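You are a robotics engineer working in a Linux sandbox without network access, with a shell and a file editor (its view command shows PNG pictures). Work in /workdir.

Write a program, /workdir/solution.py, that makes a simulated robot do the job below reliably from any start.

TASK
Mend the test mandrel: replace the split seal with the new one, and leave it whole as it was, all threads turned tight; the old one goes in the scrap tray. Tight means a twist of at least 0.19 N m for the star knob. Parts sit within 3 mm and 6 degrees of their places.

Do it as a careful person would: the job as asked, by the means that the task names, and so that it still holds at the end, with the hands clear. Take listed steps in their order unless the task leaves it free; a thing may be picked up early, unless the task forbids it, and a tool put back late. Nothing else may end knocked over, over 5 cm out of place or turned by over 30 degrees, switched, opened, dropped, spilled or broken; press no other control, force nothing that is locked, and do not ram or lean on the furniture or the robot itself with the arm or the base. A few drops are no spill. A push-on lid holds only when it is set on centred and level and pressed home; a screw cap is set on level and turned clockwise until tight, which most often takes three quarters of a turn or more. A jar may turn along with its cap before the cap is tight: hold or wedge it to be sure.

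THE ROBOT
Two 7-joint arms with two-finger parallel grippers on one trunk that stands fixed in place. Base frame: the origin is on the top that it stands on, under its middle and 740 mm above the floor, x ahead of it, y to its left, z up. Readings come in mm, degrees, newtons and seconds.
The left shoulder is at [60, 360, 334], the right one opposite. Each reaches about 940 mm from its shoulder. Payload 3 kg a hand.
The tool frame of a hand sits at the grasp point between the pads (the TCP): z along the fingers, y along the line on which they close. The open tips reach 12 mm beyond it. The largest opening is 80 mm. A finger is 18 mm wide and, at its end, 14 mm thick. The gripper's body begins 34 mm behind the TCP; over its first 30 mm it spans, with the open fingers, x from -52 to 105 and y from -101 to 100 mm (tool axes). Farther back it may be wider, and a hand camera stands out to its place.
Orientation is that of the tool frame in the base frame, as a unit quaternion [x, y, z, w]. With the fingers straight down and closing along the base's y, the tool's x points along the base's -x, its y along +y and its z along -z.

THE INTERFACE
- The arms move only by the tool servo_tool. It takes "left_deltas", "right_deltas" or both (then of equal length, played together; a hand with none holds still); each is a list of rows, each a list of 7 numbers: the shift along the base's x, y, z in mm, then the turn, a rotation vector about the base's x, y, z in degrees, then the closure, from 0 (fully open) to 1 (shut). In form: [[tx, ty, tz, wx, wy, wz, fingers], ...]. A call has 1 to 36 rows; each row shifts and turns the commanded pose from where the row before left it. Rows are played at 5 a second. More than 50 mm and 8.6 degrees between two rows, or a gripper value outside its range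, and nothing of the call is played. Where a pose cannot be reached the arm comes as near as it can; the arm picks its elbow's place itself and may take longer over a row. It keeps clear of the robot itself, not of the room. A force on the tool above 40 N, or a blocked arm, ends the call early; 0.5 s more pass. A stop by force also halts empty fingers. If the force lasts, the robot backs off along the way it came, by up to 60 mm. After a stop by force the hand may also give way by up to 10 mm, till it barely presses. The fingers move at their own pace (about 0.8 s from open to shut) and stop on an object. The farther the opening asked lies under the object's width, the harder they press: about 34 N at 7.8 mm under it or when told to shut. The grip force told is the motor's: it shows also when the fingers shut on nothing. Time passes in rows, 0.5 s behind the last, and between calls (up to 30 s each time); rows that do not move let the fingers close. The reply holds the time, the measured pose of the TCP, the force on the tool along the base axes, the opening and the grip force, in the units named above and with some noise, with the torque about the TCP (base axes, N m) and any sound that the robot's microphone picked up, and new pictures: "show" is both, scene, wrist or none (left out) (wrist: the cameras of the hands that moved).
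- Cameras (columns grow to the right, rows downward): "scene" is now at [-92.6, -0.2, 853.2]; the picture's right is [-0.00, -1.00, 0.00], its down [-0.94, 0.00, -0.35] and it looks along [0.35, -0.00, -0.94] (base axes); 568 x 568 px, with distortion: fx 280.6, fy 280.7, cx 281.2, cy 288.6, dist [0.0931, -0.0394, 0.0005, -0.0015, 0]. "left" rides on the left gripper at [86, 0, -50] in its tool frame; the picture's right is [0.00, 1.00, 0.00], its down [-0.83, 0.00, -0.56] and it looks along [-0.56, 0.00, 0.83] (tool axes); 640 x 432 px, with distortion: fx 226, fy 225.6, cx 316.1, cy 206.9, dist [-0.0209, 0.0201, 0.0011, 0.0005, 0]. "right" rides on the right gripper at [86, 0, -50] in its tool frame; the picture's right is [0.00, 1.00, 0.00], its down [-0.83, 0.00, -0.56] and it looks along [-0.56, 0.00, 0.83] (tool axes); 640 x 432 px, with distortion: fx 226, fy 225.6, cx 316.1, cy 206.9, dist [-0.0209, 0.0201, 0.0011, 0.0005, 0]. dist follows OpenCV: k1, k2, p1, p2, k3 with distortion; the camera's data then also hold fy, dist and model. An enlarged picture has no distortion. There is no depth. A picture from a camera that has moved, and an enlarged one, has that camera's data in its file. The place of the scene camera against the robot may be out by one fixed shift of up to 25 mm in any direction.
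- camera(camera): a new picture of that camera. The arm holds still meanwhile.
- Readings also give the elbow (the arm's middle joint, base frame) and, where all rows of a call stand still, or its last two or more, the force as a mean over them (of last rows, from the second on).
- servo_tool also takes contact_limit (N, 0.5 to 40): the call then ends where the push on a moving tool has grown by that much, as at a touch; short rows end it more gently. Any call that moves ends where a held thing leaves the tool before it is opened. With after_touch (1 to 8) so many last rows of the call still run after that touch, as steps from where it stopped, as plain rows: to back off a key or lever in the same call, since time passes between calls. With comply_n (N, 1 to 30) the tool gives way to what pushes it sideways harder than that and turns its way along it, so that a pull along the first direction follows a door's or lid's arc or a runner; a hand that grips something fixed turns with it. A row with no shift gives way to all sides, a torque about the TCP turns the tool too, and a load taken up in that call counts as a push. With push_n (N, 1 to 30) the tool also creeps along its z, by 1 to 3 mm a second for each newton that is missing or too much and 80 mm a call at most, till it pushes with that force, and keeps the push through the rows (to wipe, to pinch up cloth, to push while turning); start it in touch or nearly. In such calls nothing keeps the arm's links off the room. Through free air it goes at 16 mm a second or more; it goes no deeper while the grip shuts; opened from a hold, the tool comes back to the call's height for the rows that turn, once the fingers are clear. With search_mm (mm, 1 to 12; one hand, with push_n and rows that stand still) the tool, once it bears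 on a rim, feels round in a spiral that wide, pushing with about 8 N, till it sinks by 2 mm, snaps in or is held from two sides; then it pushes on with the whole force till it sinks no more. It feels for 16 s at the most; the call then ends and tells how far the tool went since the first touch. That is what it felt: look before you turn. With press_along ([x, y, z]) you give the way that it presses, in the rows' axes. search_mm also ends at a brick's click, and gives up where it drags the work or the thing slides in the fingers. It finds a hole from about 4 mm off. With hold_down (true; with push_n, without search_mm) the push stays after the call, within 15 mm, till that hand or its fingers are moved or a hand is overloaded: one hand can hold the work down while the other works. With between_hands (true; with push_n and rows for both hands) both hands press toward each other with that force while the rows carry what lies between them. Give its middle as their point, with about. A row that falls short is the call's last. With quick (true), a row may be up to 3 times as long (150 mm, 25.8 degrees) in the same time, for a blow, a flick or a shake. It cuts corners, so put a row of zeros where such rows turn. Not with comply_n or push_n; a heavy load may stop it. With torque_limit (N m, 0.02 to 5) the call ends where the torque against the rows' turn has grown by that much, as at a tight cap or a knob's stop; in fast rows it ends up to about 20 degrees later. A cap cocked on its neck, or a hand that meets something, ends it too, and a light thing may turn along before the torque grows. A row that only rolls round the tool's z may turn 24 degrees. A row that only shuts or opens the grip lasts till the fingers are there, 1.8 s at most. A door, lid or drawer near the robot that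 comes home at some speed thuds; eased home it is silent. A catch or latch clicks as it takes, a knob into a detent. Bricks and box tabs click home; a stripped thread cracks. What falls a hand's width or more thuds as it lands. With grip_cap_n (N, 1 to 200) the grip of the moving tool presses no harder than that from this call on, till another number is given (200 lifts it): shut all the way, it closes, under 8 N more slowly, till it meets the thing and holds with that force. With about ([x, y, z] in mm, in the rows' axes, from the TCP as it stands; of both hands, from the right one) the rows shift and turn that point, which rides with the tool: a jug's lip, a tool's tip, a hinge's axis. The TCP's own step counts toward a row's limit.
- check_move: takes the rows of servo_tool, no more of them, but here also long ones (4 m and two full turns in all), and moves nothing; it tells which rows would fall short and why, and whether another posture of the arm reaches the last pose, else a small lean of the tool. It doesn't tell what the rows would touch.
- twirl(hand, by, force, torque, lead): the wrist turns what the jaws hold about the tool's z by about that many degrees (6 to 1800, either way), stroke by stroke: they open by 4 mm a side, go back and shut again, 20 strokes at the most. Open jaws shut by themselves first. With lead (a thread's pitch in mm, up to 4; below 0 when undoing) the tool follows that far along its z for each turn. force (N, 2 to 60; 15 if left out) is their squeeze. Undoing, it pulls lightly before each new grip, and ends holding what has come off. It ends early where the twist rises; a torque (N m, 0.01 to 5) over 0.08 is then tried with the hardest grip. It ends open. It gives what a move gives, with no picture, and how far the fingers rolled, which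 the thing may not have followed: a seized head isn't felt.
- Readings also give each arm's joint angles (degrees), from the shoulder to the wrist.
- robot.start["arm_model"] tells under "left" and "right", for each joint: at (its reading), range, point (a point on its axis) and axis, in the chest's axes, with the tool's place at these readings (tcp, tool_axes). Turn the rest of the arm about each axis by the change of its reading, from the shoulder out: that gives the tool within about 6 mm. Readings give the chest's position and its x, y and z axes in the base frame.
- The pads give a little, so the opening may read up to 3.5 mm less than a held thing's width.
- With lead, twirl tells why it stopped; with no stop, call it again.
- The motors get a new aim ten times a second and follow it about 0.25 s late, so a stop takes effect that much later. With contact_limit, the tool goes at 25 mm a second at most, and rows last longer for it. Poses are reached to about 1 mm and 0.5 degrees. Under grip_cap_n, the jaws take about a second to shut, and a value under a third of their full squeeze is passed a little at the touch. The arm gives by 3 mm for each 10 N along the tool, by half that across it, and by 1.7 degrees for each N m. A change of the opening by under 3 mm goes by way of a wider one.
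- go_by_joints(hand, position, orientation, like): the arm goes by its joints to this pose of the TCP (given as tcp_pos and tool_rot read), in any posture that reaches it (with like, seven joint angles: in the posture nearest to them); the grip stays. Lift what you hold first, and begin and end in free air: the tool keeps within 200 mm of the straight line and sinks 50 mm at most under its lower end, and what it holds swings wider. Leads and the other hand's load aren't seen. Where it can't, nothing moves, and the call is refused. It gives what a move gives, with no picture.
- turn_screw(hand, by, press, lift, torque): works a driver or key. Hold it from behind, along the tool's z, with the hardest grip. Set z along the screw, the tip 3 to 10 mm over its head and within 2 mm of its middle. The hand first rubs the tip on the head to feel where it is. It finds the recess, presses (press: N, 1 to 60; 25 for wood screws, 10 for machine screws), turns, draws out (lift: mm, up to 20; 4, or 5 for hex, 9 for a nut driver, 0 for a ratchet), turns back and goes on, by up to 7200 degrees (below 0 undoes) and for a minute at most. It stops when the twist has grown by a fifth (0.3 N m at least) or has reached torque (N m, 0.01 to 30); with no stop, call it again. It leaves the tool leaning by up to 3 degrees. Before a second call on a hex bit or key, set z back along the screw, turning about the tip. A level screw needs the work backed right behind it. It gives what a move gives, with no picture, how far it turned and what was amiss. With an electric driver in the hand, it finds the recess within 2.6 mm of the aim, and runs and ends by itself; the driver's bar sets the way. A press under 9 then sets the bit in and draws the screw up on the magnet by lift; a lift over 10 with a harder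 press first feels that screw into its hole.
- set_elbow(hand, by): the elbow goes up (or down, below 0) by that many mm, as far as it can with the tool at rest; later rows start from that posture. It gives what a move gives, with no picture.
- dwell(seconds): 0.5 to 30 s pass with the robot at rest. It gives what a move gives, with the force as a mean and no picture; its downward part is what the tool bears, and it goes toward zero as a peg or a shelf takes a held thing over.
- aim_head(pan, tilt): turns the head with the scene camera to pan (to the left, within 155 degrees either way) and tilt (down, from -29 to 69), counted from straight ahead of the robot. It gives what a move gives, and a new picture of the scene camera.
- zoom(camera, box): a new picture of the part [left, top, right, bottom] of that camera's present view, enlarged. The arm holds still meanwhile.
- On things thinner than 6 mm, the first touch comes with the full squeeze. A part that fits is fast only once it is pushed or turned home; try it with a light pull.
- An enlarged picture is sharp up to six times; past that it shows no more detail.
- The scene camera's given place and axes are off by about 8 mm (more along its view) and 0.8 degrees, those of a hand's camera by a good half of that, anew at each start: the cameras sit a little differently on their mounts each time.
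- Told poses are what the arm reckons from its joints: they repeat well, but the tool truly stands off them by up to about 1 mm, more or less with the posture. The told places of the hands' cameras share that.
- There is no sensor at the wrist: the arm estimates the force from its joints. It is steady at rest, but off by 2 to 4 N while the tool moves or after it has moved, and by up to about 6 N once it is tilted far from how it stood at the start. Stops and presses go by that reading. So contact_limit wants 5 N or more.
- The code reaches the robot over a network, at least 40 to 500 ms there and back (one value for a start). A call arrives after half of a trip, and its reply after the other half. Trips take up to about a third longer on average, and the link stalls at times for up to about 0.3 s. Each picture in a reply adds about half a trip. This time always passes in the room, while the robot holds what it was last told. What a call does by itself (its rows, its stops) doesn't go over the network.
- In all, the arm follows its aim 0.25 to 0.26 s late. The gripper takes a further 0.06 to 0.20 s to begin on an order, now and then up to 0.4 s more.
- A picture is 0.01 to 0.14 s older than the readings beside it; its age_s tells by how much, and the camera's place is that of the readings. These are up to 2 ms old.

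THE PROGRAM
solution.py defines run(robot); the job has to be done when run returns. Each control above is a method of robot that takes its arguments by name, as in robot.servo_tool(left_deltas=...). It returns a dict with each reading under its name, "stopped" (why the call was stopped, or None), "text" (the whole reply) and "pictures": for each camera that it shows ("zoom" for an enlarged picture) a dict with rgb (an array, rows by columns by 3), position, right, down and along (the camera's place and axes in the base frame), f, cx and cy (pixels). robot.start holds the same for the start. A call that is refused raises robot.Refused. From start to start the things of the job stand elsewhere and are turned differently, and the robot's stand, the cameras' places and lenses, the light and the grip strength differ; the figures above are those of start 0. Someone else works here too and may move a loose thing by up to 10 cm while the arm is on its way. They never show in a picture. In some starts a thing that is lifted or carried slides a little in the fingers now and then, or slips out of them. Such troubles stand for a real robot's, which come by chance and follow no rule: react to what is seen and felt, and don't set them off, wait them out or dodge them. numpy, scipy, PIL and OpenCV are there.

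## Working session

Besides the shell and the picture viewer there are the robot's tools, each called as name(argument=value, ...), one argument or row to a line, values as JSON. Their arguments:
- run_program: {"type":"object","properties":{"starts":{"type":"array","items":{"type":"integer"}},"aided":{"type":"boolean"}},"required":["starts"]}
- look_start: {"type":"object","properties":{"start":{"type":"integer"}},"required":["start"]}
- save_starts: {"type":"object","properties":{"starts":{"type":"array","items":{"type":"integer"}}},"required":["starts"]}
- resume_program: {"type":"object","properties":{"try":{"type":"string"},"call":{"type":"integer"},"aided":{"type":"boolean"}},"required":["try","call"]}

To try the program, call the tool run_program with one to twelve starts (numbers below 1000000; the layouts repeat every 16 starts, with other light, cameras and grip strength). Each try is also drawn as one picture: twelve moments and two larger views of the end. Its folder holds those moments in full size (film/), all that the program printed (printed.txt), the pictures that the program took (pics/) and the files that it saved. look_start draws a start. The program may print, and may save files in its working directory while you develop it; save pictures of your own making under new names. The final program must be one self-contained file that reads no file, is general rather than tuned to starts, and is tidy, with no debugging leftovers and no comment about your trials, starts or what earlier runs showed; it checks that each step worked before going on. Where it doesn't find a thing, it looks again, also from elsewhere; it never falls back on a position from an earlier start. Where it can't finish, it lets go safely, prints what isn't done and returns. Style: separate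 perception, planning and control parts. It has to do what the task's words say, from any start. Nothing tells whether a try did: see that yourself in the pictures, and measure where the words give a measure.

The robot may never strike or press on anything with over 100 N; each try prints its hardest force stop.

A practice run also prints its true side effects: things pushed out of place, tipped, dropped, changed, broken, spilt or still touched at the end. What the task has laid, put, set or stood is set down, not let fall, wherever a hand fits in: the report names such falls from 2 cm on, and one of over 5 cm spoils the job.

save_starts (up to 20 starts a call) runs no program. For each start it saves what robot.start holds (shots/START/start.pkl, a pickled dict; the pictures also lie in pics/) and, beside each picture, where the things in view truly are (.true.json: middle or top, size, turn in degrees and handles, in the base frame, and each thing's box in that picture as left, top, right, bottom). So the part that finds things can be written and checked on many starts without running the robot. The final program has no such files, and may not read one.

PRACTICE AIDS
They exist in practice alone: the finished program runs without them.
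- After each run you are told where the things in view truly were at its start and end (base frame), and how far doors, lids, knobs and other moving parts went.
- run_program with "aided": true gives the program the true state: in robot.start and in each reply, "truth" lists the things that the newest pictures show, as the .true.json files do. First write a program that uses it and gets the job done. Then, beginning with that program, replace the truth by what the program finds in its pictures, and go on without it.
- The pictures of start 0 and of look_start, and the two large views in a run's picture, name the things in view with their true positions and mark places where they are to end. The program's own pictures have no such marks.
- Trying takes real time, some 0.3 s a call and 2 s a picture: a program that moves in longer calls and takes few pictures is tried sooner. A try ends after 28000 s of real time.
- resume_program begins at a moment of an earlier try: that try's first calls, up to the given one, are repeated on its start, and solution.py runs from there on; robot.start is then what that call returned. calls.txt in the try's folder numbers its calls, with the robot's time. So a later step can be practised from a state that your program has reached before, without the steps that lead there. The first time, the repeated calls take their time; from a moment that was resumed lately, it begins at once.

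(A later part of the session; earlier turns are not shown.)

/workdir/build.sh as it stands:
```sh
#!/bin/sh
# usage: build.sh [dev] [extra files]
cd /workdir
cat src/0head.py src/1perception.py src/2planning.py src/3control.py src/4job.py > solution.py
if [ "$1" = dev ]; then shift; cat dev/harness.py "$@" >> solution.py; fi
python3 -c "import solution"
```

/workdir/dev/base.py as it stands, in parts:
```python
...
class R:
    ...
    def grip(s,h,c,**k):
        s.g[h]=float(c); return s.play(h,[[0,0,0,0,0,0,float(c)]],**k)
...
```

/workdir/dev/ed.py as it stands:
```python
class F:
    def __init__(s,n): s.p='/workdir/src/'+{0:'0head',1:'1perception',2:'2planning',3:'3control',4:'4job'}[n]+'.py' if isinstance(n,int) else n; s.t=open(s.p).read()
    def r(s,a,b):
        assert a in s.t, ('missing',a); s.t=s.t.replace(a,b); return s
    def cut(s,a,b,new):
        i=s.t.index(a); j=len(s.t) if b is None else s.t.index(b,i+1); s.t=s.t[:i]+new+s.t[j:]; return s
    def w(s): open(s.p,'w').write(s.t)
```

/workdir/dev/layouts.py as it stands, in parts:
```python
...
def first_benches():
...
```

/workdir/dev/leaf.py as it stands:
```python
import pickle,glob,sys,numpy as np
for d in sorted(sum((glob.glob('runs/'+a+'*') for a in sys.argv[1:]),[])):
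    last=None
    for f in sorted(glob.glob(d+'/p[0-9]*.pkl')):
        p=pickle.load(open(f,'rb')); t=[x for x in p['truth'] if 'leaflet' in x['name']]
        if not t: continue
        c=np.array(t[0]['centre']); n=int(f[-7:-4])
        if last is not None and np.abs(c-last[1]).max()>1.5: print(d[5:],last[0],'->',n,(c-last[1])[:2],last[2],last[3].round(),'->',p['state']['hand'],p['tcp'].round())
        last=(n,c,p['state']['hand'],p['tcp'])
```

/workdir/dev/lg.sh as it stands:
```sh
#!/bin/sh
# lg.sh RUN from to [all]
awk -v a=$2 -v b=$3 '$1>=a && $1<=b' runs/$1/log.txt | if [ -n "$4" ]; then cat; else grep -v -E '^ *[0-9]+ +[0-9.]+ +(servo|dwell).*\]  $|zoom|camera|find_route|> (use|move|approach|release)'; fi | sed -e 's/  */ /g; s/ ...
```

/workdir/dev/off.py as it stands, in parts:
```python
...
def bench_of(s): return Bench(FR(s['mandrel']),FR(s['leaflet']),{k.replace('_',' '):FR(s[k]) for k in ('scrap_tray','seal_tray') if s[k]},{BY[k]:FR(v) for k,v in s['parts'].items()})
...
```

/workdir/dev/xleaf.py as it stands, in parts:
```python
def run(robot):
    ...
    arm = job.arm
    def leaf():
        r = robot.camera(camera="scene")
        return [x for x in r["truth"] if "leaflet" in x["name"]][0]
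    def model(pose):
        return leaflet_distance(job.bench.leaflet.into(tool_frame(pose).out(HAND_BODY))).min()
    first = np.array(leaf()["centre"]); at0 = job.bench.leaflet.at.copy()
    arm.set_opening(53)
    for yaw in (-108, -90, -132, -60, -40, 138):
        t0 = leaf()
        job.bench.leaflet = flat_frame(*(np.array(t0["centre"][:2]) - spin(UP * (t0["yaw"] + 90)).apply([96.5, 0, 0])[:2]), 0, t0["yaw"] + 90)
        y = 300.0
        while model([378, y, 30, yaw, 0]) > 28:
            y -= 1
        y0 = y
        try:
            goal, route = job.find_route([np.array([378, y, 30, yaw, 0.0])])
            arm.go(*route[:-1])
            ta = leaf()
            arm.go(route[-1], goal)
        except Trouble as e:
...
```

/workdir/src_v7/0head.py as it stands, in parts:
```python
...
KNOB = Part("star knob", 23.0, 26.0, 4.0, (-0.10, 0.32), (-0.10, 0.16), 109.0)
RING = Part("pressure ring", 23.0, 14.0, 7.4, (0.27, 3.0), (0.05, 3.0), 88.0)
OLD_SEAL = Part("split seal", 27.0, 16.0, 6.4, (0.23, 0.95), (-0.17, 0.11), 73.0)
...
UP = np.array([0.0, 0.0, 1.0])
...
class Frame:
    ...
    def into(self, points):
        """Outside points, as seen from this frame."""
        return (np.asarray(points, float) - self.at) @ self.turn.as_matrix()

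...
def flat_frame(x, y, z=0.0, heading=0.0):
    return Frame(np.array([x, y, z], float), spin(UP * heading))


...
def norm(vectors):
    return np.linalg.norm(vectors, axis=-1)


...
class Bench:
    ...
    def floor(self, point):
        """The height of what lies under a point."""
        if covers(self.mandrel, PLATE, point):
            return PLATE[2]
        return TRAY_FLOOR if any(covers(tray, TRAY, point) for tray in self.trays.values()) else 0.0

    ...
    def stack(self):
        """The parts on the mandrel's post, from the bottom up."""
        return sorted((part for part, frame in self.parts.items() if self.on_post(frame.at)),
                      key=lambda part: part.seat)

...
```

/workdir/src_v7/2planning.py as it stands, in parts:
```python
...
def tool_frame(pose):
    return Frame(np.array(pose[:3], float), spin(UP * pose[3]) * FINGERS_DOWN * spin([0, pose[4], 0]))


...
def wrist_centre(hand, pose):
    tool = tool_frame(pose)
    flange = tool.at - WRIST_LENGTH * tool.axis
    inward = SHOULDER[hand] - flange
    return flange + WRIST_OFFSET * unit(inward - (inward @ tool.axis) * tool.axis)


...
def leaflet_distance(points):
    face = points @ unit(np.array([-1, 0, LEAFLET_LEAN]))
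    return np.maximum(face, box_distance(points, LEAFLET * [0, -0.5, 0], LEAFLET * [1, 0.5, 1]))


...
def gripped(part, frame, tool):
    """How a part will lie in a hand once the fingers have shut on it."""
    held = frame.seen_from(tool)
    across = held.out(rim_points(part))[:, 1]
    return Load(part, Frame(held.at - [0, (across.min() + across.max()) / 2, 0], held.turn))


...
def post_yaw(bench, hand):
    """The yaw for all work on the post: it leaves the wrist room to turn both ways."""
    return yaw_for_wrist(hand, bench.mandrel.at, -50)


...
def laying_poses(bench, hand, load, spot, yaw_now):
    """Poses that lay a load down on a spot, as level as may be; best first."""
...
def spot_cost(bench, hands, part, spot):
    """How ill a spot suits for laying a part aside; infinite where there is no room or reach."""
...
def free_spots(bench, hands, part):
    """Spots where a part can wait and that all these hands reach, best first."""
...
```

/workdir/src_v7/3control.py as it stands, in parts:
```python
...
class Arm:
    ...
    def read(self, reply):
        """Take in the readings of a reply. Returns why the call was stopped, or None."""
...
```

```bash
cd /workdir && sed -i 's/(-108, -90, -132, -60, -40, 138)/(252, 228, 260, 138, 100)/; s/, 30, yaw/, 16, yaw/g; s/378,/382,/g' dev/xleaf.py && cat src/0head.py src/1perception.py src/2planning.py src/3control.py src/4job.py dev/xleaf.py > solution.py && python3 -c "import solution"; W=220 dev/lg.sh 037_start26 66 80 all;  W=220 dev/lg.sh 037_start42 126 135 all; W=220 dev/lg.sh 035_start10 148 156 all
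```

```text
 66 285.3 servo r 1 [195.1 31.2 94.4] [120.8 -0.1 0.1] F [-2.9 -1.1 0.1] Tz -0.04 w 45.8 28.8 q [17 12 49 153 -25 21 -32] 
 67 287.7 servo r 9 {'cl': 22} [195.2 31.4 138.5] [120.8 -0.1 0.1] F [-2.1 0. -0.4] Tz 0.07 w 45.8 28.9 q [10 -1 62 154 3 27 -52] 
 67 287.7 > lay_down (function)
 68 287.7 = find_route (generator) ([380. 249.8 13.6 257.3 -0.1], ([195.5 31.3 320. 120.8 0. ], [380.1 250.5 320. 257.3 -0.1], [380. 249.8 55.6 257.3 -0.1])) 
 69 296.9 servo r 25 [379.8 250. 318.9] [-102.8 -0.3 0.2] F [-2.1 -0.6 -0.6] Tz -0.16 w 45.8 29.2 q [28 34 46 83 -25 74 -181] 
 70 296.9 camera {'camera': 'right'}
 70 296.9 = find_leaflet () <[296.4 -35.5 0. ] tilt 0.0 head 0> 
 70 296.9 = find_tray (True) None 
 70 296.9 = find_tray (False) <[266. 291.6 0. ] tilt 0.0 head -27> 
 70 296.9 = find_part (new seal) <[241.4 308.4 12. ] tilt 0.0 head 3> TRUE [240.0, 307.0, 12.0] tilt 0
 70 296.9 = find_part (star knob) <[180. 162.9 13. ] tilt 0.0 head 3> TRUE [179.0, 161.0, 13.0] tilt 0
 71 300.4 servo r 8 [379.3 249.3 55.5] [-102.9 -0.1 0.2] F [0.5 0.4 -0.2] Tz -0.09 w 45.8 29.3 q [33 53 35 91 -38 49 -174] 
 72 300.4 zoom {'camera': 'right', 'box': [224, 201, 407, 371]}
 72 300.4 = fit_held (pressure ring) (<[2.1 0.1 7.2] tilt 179.7 head -59>, 1.00) world <[379.9 251.3 48.3] tilt 0.3 head 136> TRUE [379.0, 251.0, 49.0] tilt 0
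 73 302.8 servo r 8 {'cl': 8} [378.3 247.1 18.7] [-102.9 -0.3 0.2] F [-1. 0.4 -1.1] Tz -0.07 w 45.8 29.2 q [34 57 33 90 -40 46 -173] 
 74 304.4 servo r 5 {'cl': 6} [378.4 247.4 13.9] [-102.9 -0.3 0.2] F [0.1 1. -0.6] Tz 0.07 w 45.8 28.7 q [35 58 33 89 -40 46 -173] 
 74 304.4 > release ()
 75 305.4 servo r 1 [378.5 247.3 13.5] [-102.9 -0.3 0.2] F [0.1 0.8 1. ] Tz 0.17 w 52.8 0.0 q [35 58 33 89 -40 46 -173] 
 76 306.8 servo r 4 [378.7 247. 56. ] [-102.9 -0.3 0.2] F [-0.5 0.8 -0.9] Tz -0.08 w 52.8 0.1 q [33 53 35 91 -38 49 -174] 
 77 307.8 servo r 1 [378.8 247.1 56. ] [-102.9 -0.3 0.2] F [-0.6 1. -1.2] Tz -0.02 w 79.8 0.1 q [33 53 35 91 -38 49 -174] 
 78 307.8 zoom {'camera': 'right', 'box': [236, 149, 387, 312]}
 78 307.8 = fit_lying (pressure ring) (<[379.5 250.2 7. ] tilt 0.0 head -0>, 1.00) TRUE [378.0, 249.0, 7.0] tilt 0
 78 307.8 > move (split seal, method)
 78 307.8 > pick (split seal, [195.2 -218.2 0. ])
 78 307.8 > use (left)
 78 307.8 > withdraw ()
 80 316.2 servo r 36 [314.3 1.8 384.5] [51.3 26.8 0. ] F [-1.9 3.5 -0.2] Tz 0.38 w 79.8 0.2 q [19 -4 34 112 3 98 1] 
 126 408.2 camera {'camera': 'right'}
 126 408.2 = find_leaflet () <[294. -37.8 0. ] tilt 0.0 head 0> 
 126 408.2 = find_tray (True) None 
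 126 408.2 = find_tray (False) <[263.4 290.4 0. ] tilt 0.0 head -27> 
 126 408.2 = find_part (new seal) <[239.5 307.5 12. ] tilt 0.0 head 20> TRUE [240.0, 307.0, 12.0] tilt 0
 126 408.2 = find_part (star knob) <[179.3 151.6 13. ] tilt 0.0 head 27> TRUE [180.0, 151.0, 13.0] tilt 0
 127 411.6 servo r 8 [390.3 280.2 56.7] [-132.2 -0.2 -0.2] F [0.6 1.4 -2.3] Tz -0.15 w 45.6 40.8 q [49 53 18 82 -19 48 -155] 
 128 411.6 zoom {'camera': 'right', 'box': [225, 201, 406, 369]}
 128 411.6 = fit_held (pressure ring) (<[-1.1 -0.5 8.4] tilt 179.7 head -64>, 0.99) world <[389.1 279.7 48.3] tilt 0.1 head 112> TRUE [390.0, 280.0, 49.0] tilt 0
 129 414.0 servo r 8 {'cl': 8} [391.1 279.6 19.9] [-132.4 -0.2 -0.1] F [1.2 0. -1.1] Tz -0.02 w 45.6 40.1 q [49 57 17 80 -20 46 -155] 
 130 415.8 servo r 6 {'cl': 6} [391.5 280.2 14.8] [-132.4 -0.2 -0.1] F [1.1 -0.6 1.1] Tz -0.06 w 45.6 40.4 q [49 58 17 80 -20 46 -155] 
 130 415.8 > release ()
 131 416.8 servo r 1 [391.3 280.3 13.9] [-132.4 -0.2 -0.1] F [0.4 -0.5 0.5] Tz 0.02 w 53.4 0.1 q [49 58 17 80 -20 46 -155] 
 132 418.2 servo r 4 [391.2 279.6 56.1] [-132.4 -0.2 -0.1] F [0.7 1.3 0. ] Tz -0.29 w 53.4 0.2 q [48 53 18 82 -19 48 -155] 
 133 419.2 servo r 1 [391.3 279.7 56.2] [-132.4 -0.2 -0.1] F [0.9 1.7 0.1] Tz -0.27 w 80.0 0.0 q [48 53 18 82 -19 48 -155] 
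 134 419.2 zoom {'camera': 'right', 'box': [230, 147, 396, 320]}
 134 419.2 = fit_lying (pressure ring) (<[390.9 280.6 7. ] tilt 0.0 head -15>, 1.00) TRUE [391.0, 280.0, 7.0] tilt 0
 134 419.2 > move (split seal, method)
 134 419.2 > pick (split seal, [192.6 -220.8 0. ])
 134 419.2 > use (left)
 134 419.2 > withdraw ()
 148 461.4 camera {'camera': 'right'}
 148 461.4 = find_leaflet () <[295.2 -37.9 0. ] tilt 0.0 head 0> 
 148 461.4 = find_tray (True) None 
 148 461.4 = find_tray (False) <[265. 289.4 0. ] tilt 0.0 head -27> 
 148 461.4 = find_part (new seal) <[241.1 306.4 12. ] tilt 0.0 head 14> TRUE [240.0, 307.0, 12.0] tilt 0
 148 461.4 = find_part (star knob) <[182.7 149.7 13. ] tilt 0.0 head 7> TRUE [182.0, 150.0, 13.0] tilt 0
 149 465.4 servo r 8 [390.4 279.9 56.2] [138.1 -0. 0.3] F [0. -1.8 -1.7] Tz -0.1 w 45.5 42.8 q [74 52 -15 82 16 48 -84] 
 150 465.4 zoom {'camera': 'right', 'box': [225, 201, 406, 369]}
 150 465.4 = fit_held (pressure ring) (<[-0. 1.1 8.1] tilt 179.6 head -53>, 1.00) world <[389.6 279.1 48.1] tilt 0.5 head 11> TRUE [390.0, 279.0, 49.0] tilt 0
 151 468.3 servo r 8 {'cl': 8} [391.5 279.8 20.1] [138.1 -0. 0.3] F [0.4 0. -1.7] Tz 0.09 w 45.5 42.4 q [73 57 -14 80 16 46 -84] 
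 152 470.2 servo r 5 {'cl': 6} [391.2 279.9 14.5] [138.1 -0. 0.3] F [0.5 0.1 -1.5] Tz -0.02 w 45.5 42.3 q [73 57 -14 80 16 45 -84] 
 152 470.2 > release ()
 153 471.6 servo r 1 [391.2 279.9 14.4] [138.1 -0. 0.3] F [0.2 0.4 0.2] Tz -0.02 w 52.5 0.0 q [73 57 -14 80 16 45 -84] 
 154 473.2 servo r 4 [391.1 280.1 55.7] [138.1 0. 0.1] F [1.5 -0.5 -0.7] Tz -0.13 w 52.5 0.0 q [74 52 -14 82 15 48 -83] 
 155 474.7 servo r 1 [391.3 280.1 55.8] [138.1 0. 0.1] F [1.4 -0.7 0. ] Tz -0.1 w 79.5 0.1 q [74 52 -14 82 15 48 -83] 
 156 474.7 zoom {'camera': 'right', 'box': [234, 148, 400, 321]}
 156 474.7 = fit_lying (pressure ring) (<[391.2 279.4 7. ] tilt 0.0 head -0>, 1.00) TRUE [391.0, 280.0, 7.0] tilt 0
 156 474.7 > move (split seal, method)
 156 474.7 > pick (split seal, [196.8 -215.6 0. ])
 156 474.7 > use (left)
 156 474.7 > withdraw ()
```

run_program(
  starts=[26],
  aided=true,
)

```text
start 26: the program ran to its end; ended at 97 s after 102 calls; force stops 2, the hardest at 45 N; side effects: none; picture: runs/045_start26/film.png
truly, at the start (base frame, mm): seal middle [240.0, 307.0, 12.0], turned -93.0 degrees; pressure ring middle [195.0, 30.0, 88.0], turned -90.0 degrees; star knob middle [195.0, 30.0, 109.0], turned -90.0 degrees; split seal middle [195.0, 30.0, 73.0], turned -90.0 degrees; scrap top [195.0, -220.0, 4.0], turned -90.0 degrees; mandrel leaflet middle [393.0, -37.0, 133.0], turned -90.0 degrees; seal tray middle [266.0, 290.0, 11.0], turned -117.0 degrees
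truly, at the end (base frame, mm): seal middle [235.0, 312.0, 12.0], turned -91.0 degrees; pressure ring middle [195.0, 30.0, 88.0], turned -90.0 degrees; star knob middle [195.0, 30.0, 109.0], turned -90.0 degrees; split seal middle [195.0, 30.0, 73.0], turned -90.0 degrees; scrap top [195.0, -220.0, 4.0], turned -90.0 degrees; seal tray middle [261.0, 297.0, 11.0], turned -116.0 degrees; mandrel leaflet middle [406.0, -38.0, 133.0], turned -93.0 degrees
moved on the way 252 [393.0, -37.0, 133.0] [393.0, -37.0, 133.0] [405.0, -38.0, 133.0] [[300. 170. 400.   0.  34.]
 [382. 265. 320. 252.   0.]
 [382. 265.  58. 252.   0.]]
yaw 252 y 262.0 [381.8 261.7  16.3] model 25 wrist 69 [405.0, -38.0, 133.0] [405.0, -39.0, 133.0] -93.0 [  31.9   62.    38.8   84.6  -46.    50.1 -165.6]
yaw 228 y 291.0 the right arm was stopped: stopped in row 1 (right hand): the force on the tool passed its limit at 45 N (the readings are from after the stop); the commanded pose is now the measured one [382.5        295.7         31.8        228.28829562   0.91621668] [  36.4   63.3   36.8   77.6  -40.    50.9 -146.1]
moved on the way 260 [405.0, -39.0, 133.0] [405.0, -39.0, 133.0] [406.0, -38.0, 133.0] [[381. 294. 145. 228.   1.]
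 [382. 255. 145. 260.   0.]
 [382. 255.  58. 260.   0.]]
yaw 260 y 246.0 [382.2 245.1  13.9] model 18 wrist 89 [406.0, -38.0, 133.0] [406.0, -39.0, 133.0] -93.0 [  30.2   60.    38.3   89.   -47.6   48.  -171.9]
yaw 138 y 258.0 [381.9 259.   13.9] model -6 wrist 90 [406.0, -38.0, 133.0] [406.0, -38.0, 133.0] -93.0 [ 42.8  56.1  23.8  86.  -28.5  44.8 -59.8]
yaw 100 y 300.0 the right arm was stopped: stopped in row 1 (right hand): the force on the tool passed its limit at 40 N (the readings are from after the stop); the commanded pose is now the measured one [3.82000000e+02 2.98900000e+02 1.24000000e+01 9.98168035e+01
 4.60670094e-02] [ 50.5  60.7  18.2  74.7 -21.1  48.1 -25.6]
```

```bash
cd /workdir && ./build.sh && cat dev/layouts.py dev/spots.py dev/q3.py
```

```text
exec(open('/workdir/dev/off.py').read())
import re,os
def states(run):
    f=open(f'/workdir/runs/{run}/states.pkl','rb'); out=[]
    try:
        while True: out.append(pickle.load(f))
    except EOFError: return out
def first_benches():
    B={}
    for d in sorted(glob.glob('/workdir/runs/0[2-9]*_start*')):
        run=os.path.basename(d)
        if not os.path.exists(d+'/states.pkl'): continue
        for n,s in states(run):
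            if s['scrap_tray'] and 'new seal' in s['parts'] and n<40 and len(s['parts'])==4 and s['parts']['star knob'][0][2]>100:
                B.setdefault(int(run.split('start')[1])%16,[]).append((run,s)); break
    return B
exec(open('/workdir/dev/layouts.py').read())
B=first_benches()
print({k:len(v) for k,v in sorted(B.items())})
ims=[]
for k in range(16):
    if k not in B: continue
    run,s=B[k][-1]; b=bench_of(s)
    im=np.full((560,900,3),255,np.uint8); q=lambda p:(int(450-p[1]),int(540-p[0]))
    for fr,size in ((b.mandrel,PLATE),(b.trays.get(SCRAP_TRAY),TRAY),(b.trays.get(SEAL_TRAY),TRAY)):
        if fr: cv2.polylines(im,[np.array([q(fr.out(size*[x,y,0])) for x,y in ((-.5,-.5),(.5,-.5),(.5,.5),(-.5,.5))])],True,(0,0,0),2)
    cv2.polylines(im,[np.array([q(b.leaflet.out([x,y,0])) for x,y in ((0,-210),(193,-210),(193,210),(0,210))])],True,(0,0,0),2)
    for c,r in (((0,0),55),((60,360),75),((60,-360),75)): cv2.circle(im,q(c),r,(0,0,0),2)
    cv2.circle(im,q(b.parts[NEW_SEAL].at),27,(0,0,255),-1)
    out=[]
    for part in (KNOB,RING):
        f=b.parts.pop(part); grip=np.append(f.at+UP*part.grip_height,[post_yaw(b,'right'),0]); L=gripped(part,f,tool_frame(grip))
        t=time.time(); sp=free_spots(b,["right"],part)[:16]; t=round(time.time()-t,1); ok=[bool(laying_poses(b,'right',L,p,grip[3])) for p in sp]
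        both=[p for p in free_spots(b,["right","left"],part)[:16] if laying_poses(b,'right',L,p,grip[3])]
        out.append((len(sp),sum(ok),ok.index(True) if any(ok) else None,len(both),t))
        if part is KNOB:
            for p,o in zip(sp,ok): cv2.circle(im,q(p),6,(0,160,0) if o else (0,0,255),-1)
        if any(ok):
            p=sp[ok.index(True)]; b.parts[part]=flat_frame(*p[:2],part.height/2); cv2.circle(im,q(p),23,(0,0,0) if part is KNOB else (0,180,230),4)
    print(k,run,out)
    cv2.putText(im,str(k),(8,50),0,1.6,(0,0,0),3); ims.append(im)
mont(ims,'/workdir/pics/m.png',4,0.42)
exec(open('dev/layouts.py').read())
from multiprocessing import Pool
B=first_benches()
s=dict(states('033_start120'))[267]; L=Load(KNOB,FR(s['load'][1]))
def one(k):
    b=bench_of(B[k][-1][1]); b.parts={p:b.seat(p) for p in (NEW_SEAL,RING)}
    out=[]
    for h in SIDE:
        t=time.time(); sp=free_spots(b,[h],KNOB)
        first=next((i for i,p in enumerate(sp) if laying_poses(b,h,L,p,0)),None)
        out.append((h,len(sp),first,None if first is None else sp[first][:2],round(time.time()-t,1)))
    return k,out
with Pool(2) as p:
    for r in p.map(one,sorted(B)): print(*r)
```

```bash
cd /workdir && cat > dev/q4.py <<'EOF'
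exec(open('/workdir/dev/layouts.py').read())
B=first_benches()
for k in sorted(B):
    run,s=B[k][-1]; b=bench_of(s)
    for part in (KNOB,RING):
        f=b.parts.pop(part); grip=np.append(f.at+UP*part.grip_height,[post_yaw(b,'right'),0]); L=gripped(part,f,tool_frame(grip))
        sp=[p for p in free_spots(b,["right"],part)[:9] if laying_poses(b,'right',L,p,grip[3])][:4]
        print(k,part.name[:4],[(p[:2].astype(int).tolist(),int(spot_cost(b,["right"],part,p)),int(leaflet_distance(b.leaflet.into(wrist_centre('right',np.append(p+UP*15,[0,0])))))) for p in sp])
        if sp: b.parts[part]=flat_frame(*sp[0][:2],part.height/2)
EOF
python3 dev/q4.py; python3 dev/spots.py >/dev/null
```

```text
0 star [([320, 290], 248, 124), ([190, 200], 257, 224), ([190, -40], 258, 228), ([350, 290], 264, 101)]
0 pres [([190, 200], 257, 224), ([190, -40], 258, 228), ([220, -40], 280, 208), ([220, 200], 293, 201)]
1 star [([290, 190], 182, 201), ([230, -40], 200, 232), ([300, 160], 205, 192), ([200, -40], 221, 253)]
1 pres [([230, -40], 200, 232), ([200, -40], 221, 253), ([260, -40], 221, 211), ([300, 0], 226, 184)]
2 star [([290, 190], 145, 231), ([300, 10], 154, 224), ([290, -30], 156, 233), ([260, -40], 182, 255)]
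2 pres [([300, 10], 154, 224), ([290, -30], 156, 233), ([260, -40], 182, 255), ([230, -40], 200, 276)]
3 star [([300, 30], 152, 233), ([290, -30], 152, 253), ([300, 0], 160, 239), ([260, -40], 182, 277)]
3 pres [([250, -40], 188, 285), ([220, -40], 207, 306), ([290, -60], 213, 260), ([180, 200], 214, 291)]
4 star [([190, 60], 121, 257), ([220, 60], 124, 236), ([160, 60], 126, 277), ([250, 60], 142, 215)]
4 pres [([290, 290], 144, 215), ([300, 230], 147, 199), ([300, 260], 153, 203), ([260, 300], 185, 239)]
5 star [([300, 30], 155, 222), ([290, -30], 169, 234), ([300, 0], 170, 224), ([260, -40], 182, 257)]
5 pres [([250, -40], 188, 265), ([320, 120], 205, 200), ([180, 200], 206, 302), ([220, -40], 208, 286)]
6 star [([200, 60], 120, 267), ([230, 60], 124, 246), ([170, 60], 125, 289), ([140, 60], 139, 310)]
6 pres [([290, 70], 229, 199), ([290, 40], 244, 205), ([310, -40], 250, 205), ([310, -10], 265, 199)]
7 star [([250, -40], 200, 252), ([290, -30], 210, 220), ([220, -40], 213, 274), ([300, 0], 220, 206)]
7 pres [([180, 200], 262, 252), ([210, 200], 278, 230), ([240, 200], 332, 207), ([170, -40], 345, 308)]
8 star [([250, 100], 132, 238), ([120, 100], 141, 332), ([300, 30], 183, 208), ([280, 100], 190, 215)]
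8 pres [([120, 100], 141, 332), ([300, 30], 183, 208), ([300, -70], 222, 221), ([320, -50], 226, 203)]
9 star [([250, -40], 192, 235), ([220, -40], 208, 256), ([290, -30], 209, 206), ([300, 0], 209, 197)]
9 pres [([180, 200], 234, 284), ([210, 200], 237, 262), ([240, 200], 247, 240), ([310, 220], 255, 187)]
10 star [([180, 150], 122, 224), ([150, 150], 128, 246), ([120, 150], 141, 268), ([180, 180], 150, 223)]
10 pres [([390, 280], 321, 57), ([370, 250], 330, 74), ([420, 270], 349, 33), ([400, 250], 350, 50)]
11 star [([240, 100], 129, 259), ([270, 100], 142, 237), ([300, 30], 160, 209), ([300, 60], 161, 212)]
11 pres [([300, 30], 160, 209), ([320, 50], 204, 196), ([310, 150], 209, 213), ([320, 10], 209, 193)]
12 star [([120, 100], 142, 327), ([210, 100], 204, 262), ([180, 100], 207, 284), ([280, 100], 208, 210)]
12 pres [([210, 100], 204, 262), ([280, 100], 208, 210), ([240, 100], 210, 240), ([300, 60], 215, 202)]
13 star [([200, 200], 120, 292), ([230, 200], 124, 270), ([260, 200], 136, 247), ([290, -30], 151, 245)]
13 pres [([290, -30], 151, 245), ([290, 190], 162, 225), ([310, 30], 164, 223), ([310, 130], 169, 214)]
14 star [([190, 160], 129, 293), ([160, 160], 133, 315), ([120, 150], 140, 344), ([300, 80], 160, 214)]
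14 pres [([300, 80], 160, 214), ([300, -20], 161, 222), ([300, 110], 175, 213), ([300, -50], 193, 224)]
15 star [([280, 200], 182, 208), ([190, 200], 195, 275), ([240, -40], 195, 243), ([220, 200], 198, 253)]
15 pres [([190, 200], 195, 275), ([240, -40], 195, 243), ([280, -30], 206, 213), ([300, 0], 212, 197)]
```

View /workdir/pics/m.png

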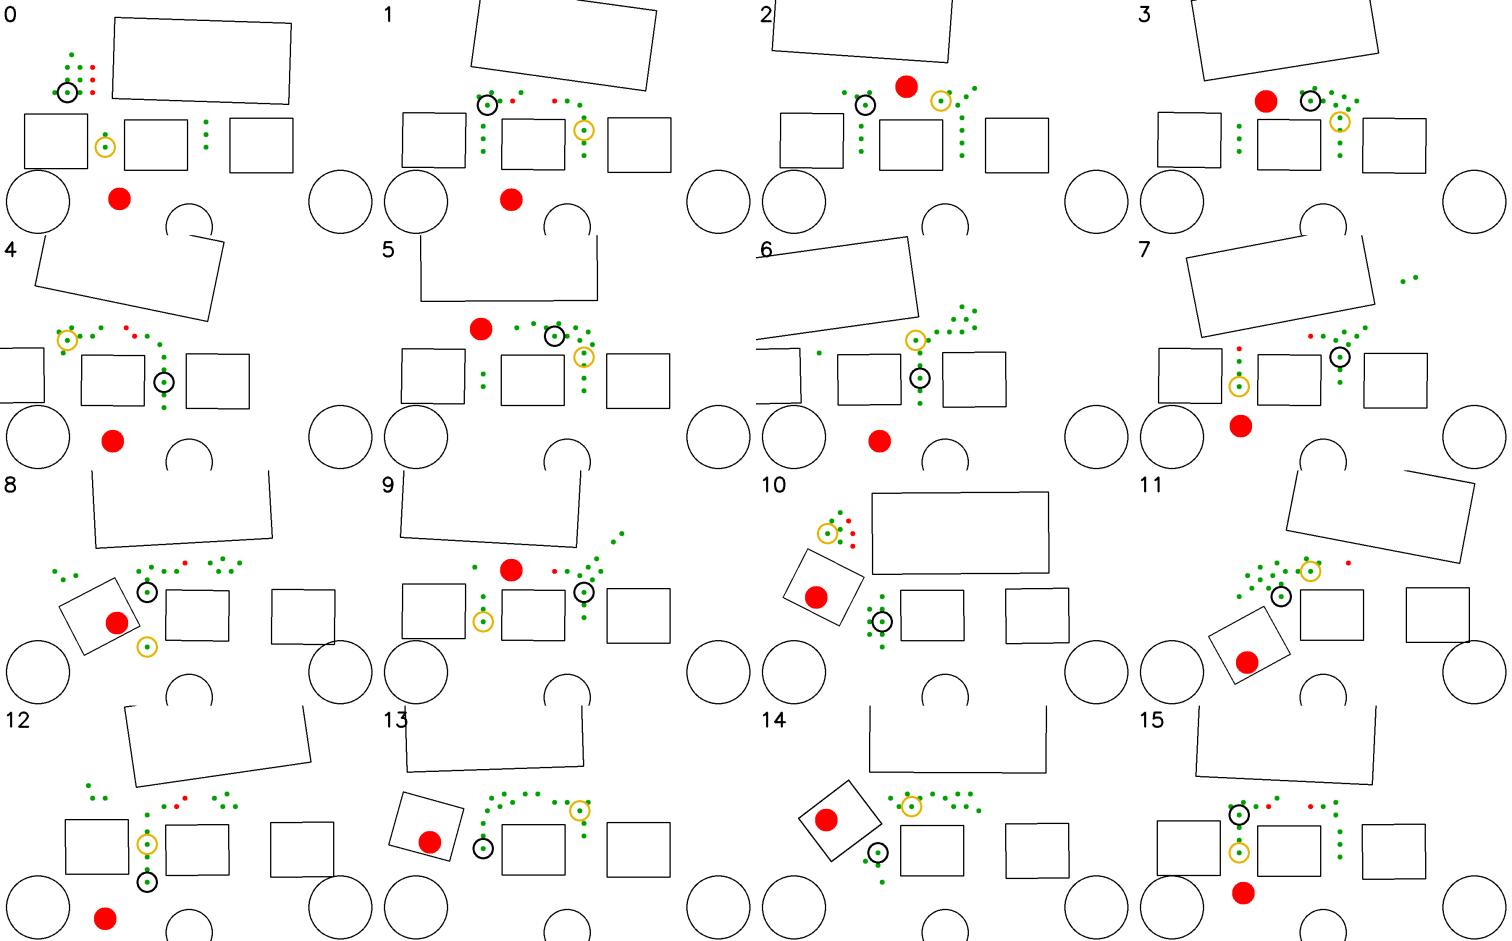

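```bash
cd /workdir && cat > dev/q5.py <<'EOF'
exec(open('/workdir/dev/layouts.py').read())
B=first_benches()
for k in (10,):
  for run,s in B[k][-2:]:
    b=bench_of(s); b.parts.pop(KNOB); b.parts.pop(RING)
    print(run)
    for x in range(300,90,-10):
        print(x,' '.join('%4d'%min(spot_cost(b,['right'],RING,np.array([x,y,0.])),9999) if np.isfinite(spot_cost(b,['right'],RING,np.array([x,y,0.]))) else '   .' for y in range(340,100,-10)))
    print([ (p[:2].tolist(),int(spot_cost(b,['right'],RING,p))) for p in free_spots(b,['right'],RING)])
EOF
python3 dev/q5.py; W=200 dev/lg.sh 037_start32 96 113 all | cut -c1-230; python3 dev/leaf.py 032 033 034 038 031 030 029 028
```

```text
037_start26
300    .    .    .    .    .    .    .    .    .    .    .    .    .    .    .    .    .    .    .    .    .    .    .    .
290    .    .    .    .    .    .    .    .    .    .    .    .    .    .    .    .    .    .    .    .    .    .    .    .
280    .    .    .    .    .    .    .    .    .    .    .    .    .    .    .    .    .    .    .    .    .    .    .    .
270    .    .    .    .    .    .    .    .    .    .    .    .    .    .    .    .    .    .    .    .    .    .    .    .
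260    .    .    .    .    .    .    .    .    .    .    .    .    .    .    .    .    .    .  426  417    .    .    .    .
250    .    .    .    .    .    .    .    .    .    .    .    .    .    .    .    .    .  421  235  250    .    .    .    .
240    .    .    .    .    .    .    .    .    .    .    .    .    .    .    .    .    .  311  216  231    .    .    .    .
230    .    .    .    .    .    .    .    .    .    .    .    .    .    .    .    .  389  208  198  213    .    .    .    .
220    .    .    .    .    .    .    .    .    .    .    .    .    .    .    .    .  280  191  181  196    .    .    .    .
210    .    .    .    .    .    .    .    .    .    .    .    .    .    .    .  358  184  174  164  179    .    .    .    .
200    .    .    .    .    .    .    .    .    .    .    .    .    .    .    .  251  168  159  149  164    .    .    .    .
190    .    .    .    .    .    .    .    .    .    .    .    .    .    .  329  162  154  144  134  149    .    .    .    .
180    .    .    .    .    .    .    .    .    .    .    .    .    .    .  237  159  149  139  129  145    .    .    .    .
170    .    .    .    .    .    .    .    .    .    .    .    .    .    .    .  160  150  141  131  146    .    .    .    .
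160    .    .    .    .    .    .    .    .    .    .    .    .    .    .    .    .  153  143  133  149    .    .    .    .
150    .    .    .    .    .    .    .    .    .    .    .    .    .    .    .    .  155  146  136  152    .    .    .    .
140    .    .    .    .    .    .    .    .    .    .    .    .    .    .    .    .    .  149  140  156    .    .    .    .
130    .    .    .    .    .    .    .    .    .    .    .    .    .    .    .    .    .  153  144  153    .    .    .    .
120    .    .    .    .    .    .    .    .    .    .    .    .    .    .    .    .    .    .  149  140  286    .    .    .
110    .    .    .    .    .    .    .    .    .    .    .    .    .    .    .    .    .    .  154  146  187    .    .    .
100    .    .    .    .    .    .    .    .    .    .    .    .    .    .    .    .    .    .  160  152  145  176  260  300
[([180.0, 160.0], 129), ([150.0, 160.0], 136), ([120.0, 150.0], 140), ([180.0, 190.0], 159), ([210.0, 160.0], 164), ([240.0, 160.0], 216), ([390.0, 280.0], 322), ([380.0, 250.0], 337), ([360.0, 220.0], 346), ([420.0, 270.0], 349), ([210.0, 190.0], 358), ([410.0, 240.0], 365), ([390.0, 220.0], 367), ([440.0, 250.0], 379), ([430.0, 220.0], 397), ([440.0, -340.0], 506), ([250.0, -80.0], 517), ([440.0, -310.0], 521), ([410.0, -340.0], 550), ([410.0, -310.0], 563)]
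037_start42
300    .    .    .    .    .    .    .    .    .    .    .    .    .    .    .    .    .    .    .    .    .    .    .    .
290    .    .    .    .    .    .    .    .    .    .    .    .    .    .    .    .    .    .    .    .    .    .    .    .
280    .    .    .    .    .    .    .    .    .    .    .    .    .    .    .    .    .    .    .    .    .    .    .    .
270    .    .    .    .    .    .    .    .    .    .    .    .    .    .    .    .    .    .    .    .    .    .    .    .
260    .    .    .    .    .    .    .    .    .    .    .    .    .    .    .    .    .    .    .    .    .    .    .    .
250    .    .    .    .    .    .    .    .    .    .    .    .    .    .    .    .    .    .  297  286    .    .    .    .
240    .    .    .    .    .    .    .    .    .    .    .    .    .    .    .    .    .  371  224  219    .    .    .    .
230    .    .    .    .    .    .    .    .    .    .    .    .    .    .    .    .    .  263  206  200    .    .    .    .
220    .    .    .    .    .    .    .    .    .    .    .    .    .    .    .    .  342  198  188  182    .    .    .    .
210    .    .    .    .    .    .    .    .    .    .    .    .    .    .    .    .  235  182  172  165    .    .    .    .
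200    .    .    .    .    .    .    .    .    .    .    .    .    .    .    .  315  176  166  156  149    .    .    .    .
190    .    .    .    .    .    .    .    .    .    .    .    .    .    .    .  209  161  151  141  133    .    .    .    .
180    .    .    .    .    .    .    .    .    .    .    .    .    .    .  298  160  150  140  130  122    .    .    .    .
170    .    .    .    .    .    .    .    .    .    .    .    .    .    .    .  161  151  141  132  123    .    .    .    .
160    .    .    .    .    .    .    .    .    .    .    .    .    .    .    .    .  153  144  134  125    .    .    .    .
150    .    .    .    .    .    .    .    .    .    .    .    .    .    .    .    .  156  146  137  128    .    .    .    .
140    .    .    .    .    .    .    .    .    .    .    .    .    .    .    .    .    .  150  140  131    .    .    .    .
130    .    .    .    .    .    .    .    .    .    .    .    .    .    .    .    .    .  153  144  136    .    .    .    .
120    .    .    .    .    .    .    .    .    .    .    .    .    .    .    .    .    .    .  149  141  277    .    .    .
110    .    .    .    .    .    .    .    .    .    .    .    .    .    .    .    .    .    .  154  146  187    .    .    .
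100    .    .    .    .    .    .    .    .    .    .    .    .    .    .    .    .    .    .  160  152  144  189  283    .
[([180.0, 150.0], 122), ([150.0, 150.0], 128), ([120.0, 150.0], 141), ([180.0, 180.0], 150), ([150.0, 180.0], 156), ([210.0, 150.0], 165), ([240.0, 150.0], 219), ([210.0, 180.0], 235), ([390.0, 280.0], 321), ([370.0, 250.0], 330), ([360.0, 220.0], 346), ([420.0, 270.0], 349), ([400.0, 250.0], 350), ([390.0, 220.0], 367), ([440.0, 250.0], 379), ([420.0, 230.0], 381), ([440.0, -340.0], 507), ([440.0, -310.0], 522), ([410.0, -340.0], 552), ([410.0, -310.0], 565), ([440.0, 210.0], 584)]
 96 343.2 servo r 3 [193.2 141.8 74.3] [70. 42. -0.4] F [-0.1 0.2 0.2] Tz 0.07 w 79.6 0.0 q [39 52 43 95 -25 89 22] 
 97 343.2 zoom {'camera': 'right', 'box': [244, 221, 393, 375]}
 97 343.2 = fit_lying (pressure ring) (<[192.3 142.1 22. ] tilt 0.0 head -8>, 0.98) TRUE [193.0, 143.0, 23.0] tilt 0
 97 343.2 = approach (pressure ring, function, 53.00) [192.3 142.1 31.5 70.2 42. ] TRUE [193.0, 143.0, 23.0] tilt 0
 98 344.6 servo r 1 [193.3 142.1 74.7] [70. 42. -0.3] F [-0.3 -0.2 -0.1] Tz 0.01 w 52.5 0.1 q [39 52 43 95 -25 89 22] 
 99 345.6 servo r 2 [192.6 143.3 56.2] [70. 41.9 -0.2] F [0.2 -0.1 0.5] Tz -0.08 w 52.5 0.0 q [40 54 42 94 -26 88 22] 
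 100 346.4 servo r 1 [192.9 141.7 56.3] [70. 42. -0.3] F [0.6 0.1 -0.2] Tz -0.03 w 52.5 0.0 q [40 54 42 94 -26 88 22] 
 101 348.6 servo r 8 {'cl': 8} [193. 142.3 32.4] [70. 42. -0.3] F [1.6 0.1 -0.6] Tz -0.08 w 52.5 0.1 q [41 57 40 93 -27 86 22] 
 102 350.2 servo r 1 [192.9 141.9 32.2] [70.1 41.9 -0.2] F [1.6 0.3 -0.1] Tz -0.05 w 45.4 33.1 q [41 57 40 93 -27 86 22] 
 103 352.6 servo r 9 {'cl': 22} [193. 141.4 75.1] [70. 41.9 -0.2] F [0.5 0.4 -3.5] Tz 0.11 w 45.4 32.9 q [39 52 42 95 -24 89 22] 
 103 352.6 > lay_down (function)
 104 352.6 = find_route (generator) ([187.7 -43. 23.2 52.9 20. ], ([214.1 202.6 145. 70.2 42. ], [205.2 -19.8 145. 52.9 20. ], [187.7 -43. 65.2 52.9 20. ])) 
 104 352.6 INJECTED DROP pressure ring
 105 357.8 servo r 9 [206.8 11.5 146. ] [55.3 23.2 -0.2] F [0.6 0.5 0.7] Tz 0.09 w 53.3 0.0 q [8 11 58 140 -5 57 16] 
 106 359.3 servo r 1 [207. 11.6 146.5] [55.3 23.2 -0.3] F [0.8 -0.1 0.7] Tz -0.06 w 0.0 25.7 q [8 10 58 140 -5 58 16] 
 106 359.3 ! lay_down the right arm was stopped: DROP pressure ring
 106 359.3 ! move the right arm was stopped: DROP pressure ring
 106 359.3 > back_off ()
 107 360.4 dwell r 0 {'seconds': 0.5} [207. 11.6 146.5] [55.3 23.2 -0.3] F [0.8 0. 0.7] Tz -0.07 w 0.0 25.2 q [8 10 58 140 -5 58 16] 
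 108 362.0 servo r 1 [206.6 12.1 146.5] [55.2 23.2 -0.3] F [0.8 0. 0.8] Tz -0.06 w 80.0 0.1 q [6 11 60 140 -6 58 17] 
 108 362.0 > withdraw ()
 110 364.8 servo r 10 [299.2 -59.8 399.9] [0.1 33.9 0.3] F [-0.5 0.6 -0.5] Tz 0.15 w 80.0 0.1 q [-6 -21 40 124 30 103 27] 
 111 367.3 go_by r 0 {'like': [55.0, 0.0, 0.0, 90.0, 0.0, 90.0, 0.0]} [378.5 94.4 525.3] [55. -0.2 0. ] F [0.1 -0.4 -0.4] Tz 0.1 w 80.0 0.1 q [44 0 11 90 0 90 0] 
 112 370.3 servo r 12 [299.7 -60.3 400.6] [0. 34.1 0.1] F [-0.4 0.2 0.6] Tz 0.05 w 80.0 0.0 q [35 -15 4 125 22 98 36] 
 112 370.3 > survey (())
 113 370.3 camera {'camera': 'right'}
032_start0 44 -> 57 [7. 0.] left [195.  81. 164.] -> left [300.  61. 400.]
```

```bash
cd /workdir && python3 - <<'EOF'
exec(open('/workdir/dev/ed.py').read())
f=F(2)
f.r('''FOLDED_REACH, FULL_REACH = 218.0, 700.0  # from the shoulder to the wrist
''','''WRIST_BERTH = 140.0                      # the room that the wrist wants, wherever the elbow swings
FOLDED_REACH, FULL_REACH = 218.0, 700.0  # from the shoulder to the wrist
''')
f.r('''def finger_points(opening):
''','''def wrist_crowding(bench, hand, pose):
    """By how much the wrist is too close to the leaflet, the only thing that stands as high as it."""
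    if not bench.leaflet:
        return 0.0
    return max(0.0, WRIST_BERTH - leaflet_distance(bench.leaflet.into(wrist_centre(hand, pose))))


def finger_points(opening):
''')
f.r('''    return min(room, 25) + min(own_room, 35) / 3 if room > 0 and own_room > -15 else None
''','''    if room <= 0 or own_room <= -15:
        return None
    return min(room, 25) + min(own_room, 35) / 3 - wrist_crowding(bench, hand, pose) / 5
''')
f.r('''    folded = sum(max(0, 400 - reaches[hand]) for hand in hands)
''','''    crowded = max(wrist_crowding(bench, hand, np.append(point, [0, 0])) for hand in hands)
    folded = sum(max(0, 400 - reaches[hand]) for hand in hands)
''')
f.r('''    return (norm(spot - bench.mandrel.at) + 2 * folded + 1.5 * cramped + 20 * max(0, 22 - gap)
            + 200 * (bench.floor(spot) > 0) + 150 * tries)
''','''    return (norm(spot - bench.mandrel.at) + 2 * folded + 1.5 * cramped + 3 * crowded
            + 20 * max(0, 22 - gap) + 200 * (bench.floor(spot) > 0) + 150 * tries)
''')
f.r('''    spots = [np.array([x, y, 0.0]) for x in range(120, 450, 10) for y in range(-340, 341, 10)]
    costs = [spot_cost(bench, hands, part, spot) for spot in spots]
''','''    spots = np.array([[x, y, 0.0] for x in range(120, 450, 10) for y in range(-340, 341, 10)])
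    costs = np.array([spot_cost(bench, hands, part, spot) for spot in spots])
    if bench.stack() == [OLD_SEAL, RING]:  # a good spot is to be left for the ring
        costs += [0.9 * np.min(costs[norm(spots - spot) > 88], initial=1000) for spot in spots]
''')
f.w()
EOF
./build.sh && python3 dev/q4.py | cut -c1-110; python3 dev/spots.py >/dev/null; W=200 dev/lg.sh 032_start0 44 57 all | cut -c1-200
```

```text
0 star [([190, 200], 257, 224), ([190, -40], 258, 228), ([220, -40], 280, 208), ([220, 200], 293, 201)]
0 pres [([190, -40], 258, 228), ([220, -40], 280, 208), ([250, -40], 304, 186), ([320, 290], 305, 124)]
1 star [([290, 190], 182, 201), ([230, -40], 200, 232), ([200, -40], 221, 253), ([260, -40], 221, 211)]
1 pres [([230, -40], 200, 232), ([200, -40], 221, 253), ([260, -40], 221, 211), ([300, 0], 226, 184)]
2 star [([290, 190], 145, 231), ([300, 10], 154, 224), ([290, -30], 156, 233), ([260, -40], 182, 255)]
2 pres [([300, 10], 154, 224), ([290, -30], 156, 233), ([260, -40], 182, 255), ([230, -40], 200, 276)]
3 star [([300, 30], 152, 233), ([240, -40], 194, 292), ([290, -30], 152, 253), ([300, 0], 160, 239)]
3 pres [([250, -40], 188, 285), ([220, -40], 207, 306), ([290, -60], 213, 260), ([180, 200], 214, 291)]
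4 star [([150, 60], 129, 284), ([240, 60], 129, 222), ([190, 60], 121, 257), ([290, 290], 144, 215)]
4 pres [([240, 60], 129, 222), ([290, 290], 144, 215), ([300, 230], 147, 199), ([300, 260], 153, 203)]
5 star [([300, 30], 155, 222), ([240, -40], 194, 272), ([270, -40], 177, 250), ([320, 120], 205, 200)]
5 pres [([250, -40], 188, 265), ([320, 120], 205, 200), ([180, 200], 206, 302), ([220, -40], 208, 286)]
6 star [([230, 60], 124, 246), ([140, 60], 139, 310), ([170, 60], 125, 289), ([260, 60], 174, 224)]
6 pres [([140, 60], 139, 310), ([310, -40], 250, 205), ([310, -10], 265, 199), ([340, -50], 271, 189)]
7 star [([240, -40], 202, 260), ([300, 0], 220, 206), ([210, -40], 219, 281), ([290, -30], 210, 220)]
7 pres [([180, 200], 262, 252), ([210, 200], 278, 230), ([320, -70], 323, 207), ([310, 0], 330, 198)]
8 star [([250, 100], 132, 238), ([120, 100], 141, 332), ([300, 30], 183, 208), ([280, 100], 190, 215)]
8 pres [([120, 100], 141, 332), ([300, 30], 183, 208), ([300, -70], 222, 221), ([320, -50], 226, 203)]
9 star [([240, -40], 195, 242), ([210, -40], 214, 263), ([300, 0], 209, 197), ([180, 200], 234, 284)]
9 pres [([180, 200], 234, 284), ([210, 200], 237, 262), ([240, 200], 247, 240), ([310, 220], 255, 187)]
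10 star [([120, 150], 141, 268), ([210, 150], 165, 202), ([150, 150], 128, 246), ([240, 150], 219, 179)]
10 pres [([210, 150], 165, 202), ([200, 180], 176, 208), ([240, 150], 219, 179), ([180, 200], 308, 222)]
11 star [([240, 100], 129, 259), ([300, 30], 160, 209), ([260, 120], 155, 247), ([290, 120], 170, 225)]
11 pres [([300, 30], 160, 209), ([320, 50], 204, 196), ([310, 150], 209, 213), ([320, 10], 209, 193)]
12 star [([120, 100], 142, 327), ([210, 100], 204, 262), ([280, 100], 208, 210), ([240, 100], 210, 240)]
12 pres [([210, 100], 204, 262), ([280, 100], 208, 210), ([240, 100], 210, 240), ([300, 60], 215, 202)]
13 star [([180, 200], 121, 307), ([270, 200], 141, 239), ([210, 200], 121, 285), ([290, -30], 151, 245)]
13 pres [([270, 200], 141, 239), ([290, -30], 151, 245), ([310, 30], 164, 223), ([310, 130], 169, 214)]
14 star [([190, 160], 129, 293), ([300, 80], 160, 214), ([160, 160], 133, 315), ([300, -20], 161, 222)]
14 pres [([300, 80], 160, 214), ([300, -20], 161, 222), ([300, 110], 175, 213), ([300, -50], 193, 224)]
15 star [([280, 200], 182, 208), ([190, 200], 195, 275), ([240, -40], 195, 243), ([220, 200], 198, 253)]
15 pres [([190, 200], 195, 275), ([240, -40], 195, 243), ([280, -30], 206, 213), ([300, 0], 212, 197)]
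 44 80.0 zoom {'camera': 'left', 'box': [218, 53, 401, 289]}
 44 80.0 = calibrate (star knob) ([-1.2 0.2 4.1 0.1 -0.1 -0.2], <[195.1 80.6 0. ] tilt 0.0 head -0>) TRUE [195.0, 80.0, 109.0] tilt 0
 45 80.0 = find_route (([130.3 -169.6 21. -90. 0. ], [193.8 -96.1 21. 0. 0. ], [193.8 -243.1 21. -180. 0. ], [130.3 -169.6 21. -270. 0. ])) ([130.3 -169.6 21. -90. 0. ], ([195.2 80.8 165. -114.2 0. ],
 46 84.8 servo l 12 [130.1 -169.1 62.4] [-90.2 -0.2 0. ] F [0.4 0.9 1.5] Tz -0.15 w 80.0 0.0 q [103 27 -19 129 19 26 -21] 
 47 86.2 servo l 1 [130.2 -169. 62. ] [-90.2 -0.2 0. ] F [0. 1.5 1.4] Tz -0.16 w 24.5 0.2 q [103 27 -18 129 19 26 -21] 
 48 87.4 servo l 2 [130.2 -169.7 44.7] [-90.2 -0.2 0. ] F [0.6 -0.1 2.9] Tz -0.06 w 24.5 0.1 q [102 30 -17 129 21 24 -22] 
 49 89.8 servo l 8 {'cl': 8} [130.7 -169.1 19.8] [-90.2 -0.2 0. ] F [0.6 0.8 2.4] Tz -0.07 w 24.5 0.0 q [101 33 -16 127 24 22 -25] 
 50 91.2 servo l 1 [130.5 -169. 19.9] [-90.2 -0.2 0. ] F [0. 1. 2.4] Tz -0.09 w 2.8 33.5 q [101 33 -16 127 24 22 -25] 
 51 94.8 servo l 14 {'cl': 12} [168.4 -207.7 21. ] [-97.3 0.2 -0.1] F [-0.3 0.5 1.4] Tz -0.14 w 2.8 33.9 q [95 38 -15 118 20 27 -32] 
 52 96.2 servo l 1 [168. -208.1 21.4] [-97.8 -0.4 -0.1] F [-0.4 0.6 0.9] Tz -0.03 w 24.8 0.0 q [95 37 -14 118 20 26 -33] 
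 53 97.9 servo l 4 [168. -208. 63.5] [-97.8 -0.4 -0.1] F [0.5 0.7 0.1] Tz -0.05 w 24.8 0.0 q [96 32 -16 120 18 30 -31] 
 54 99.5 servo l 1 [168. -208.3 64. ] [-97.8 -0.4 -0.1] F [1. 0.1 0.5] Tz -0.25 w 80.0 0.1 q [96 32 -16 120 18 30 -31] 
 54 99.5 > survey ((scrap tray))
 56 104.2 servo l 18 [299.9 61.1 399.5] [-0.5 34.1 -0.2] F [1.2 1.7 0. ] Tz -0.19 w 80.0 0.1 q [88 -22 -42 126 11 94 48] 
 57 104.2 camera {'camera': 'left'}
```

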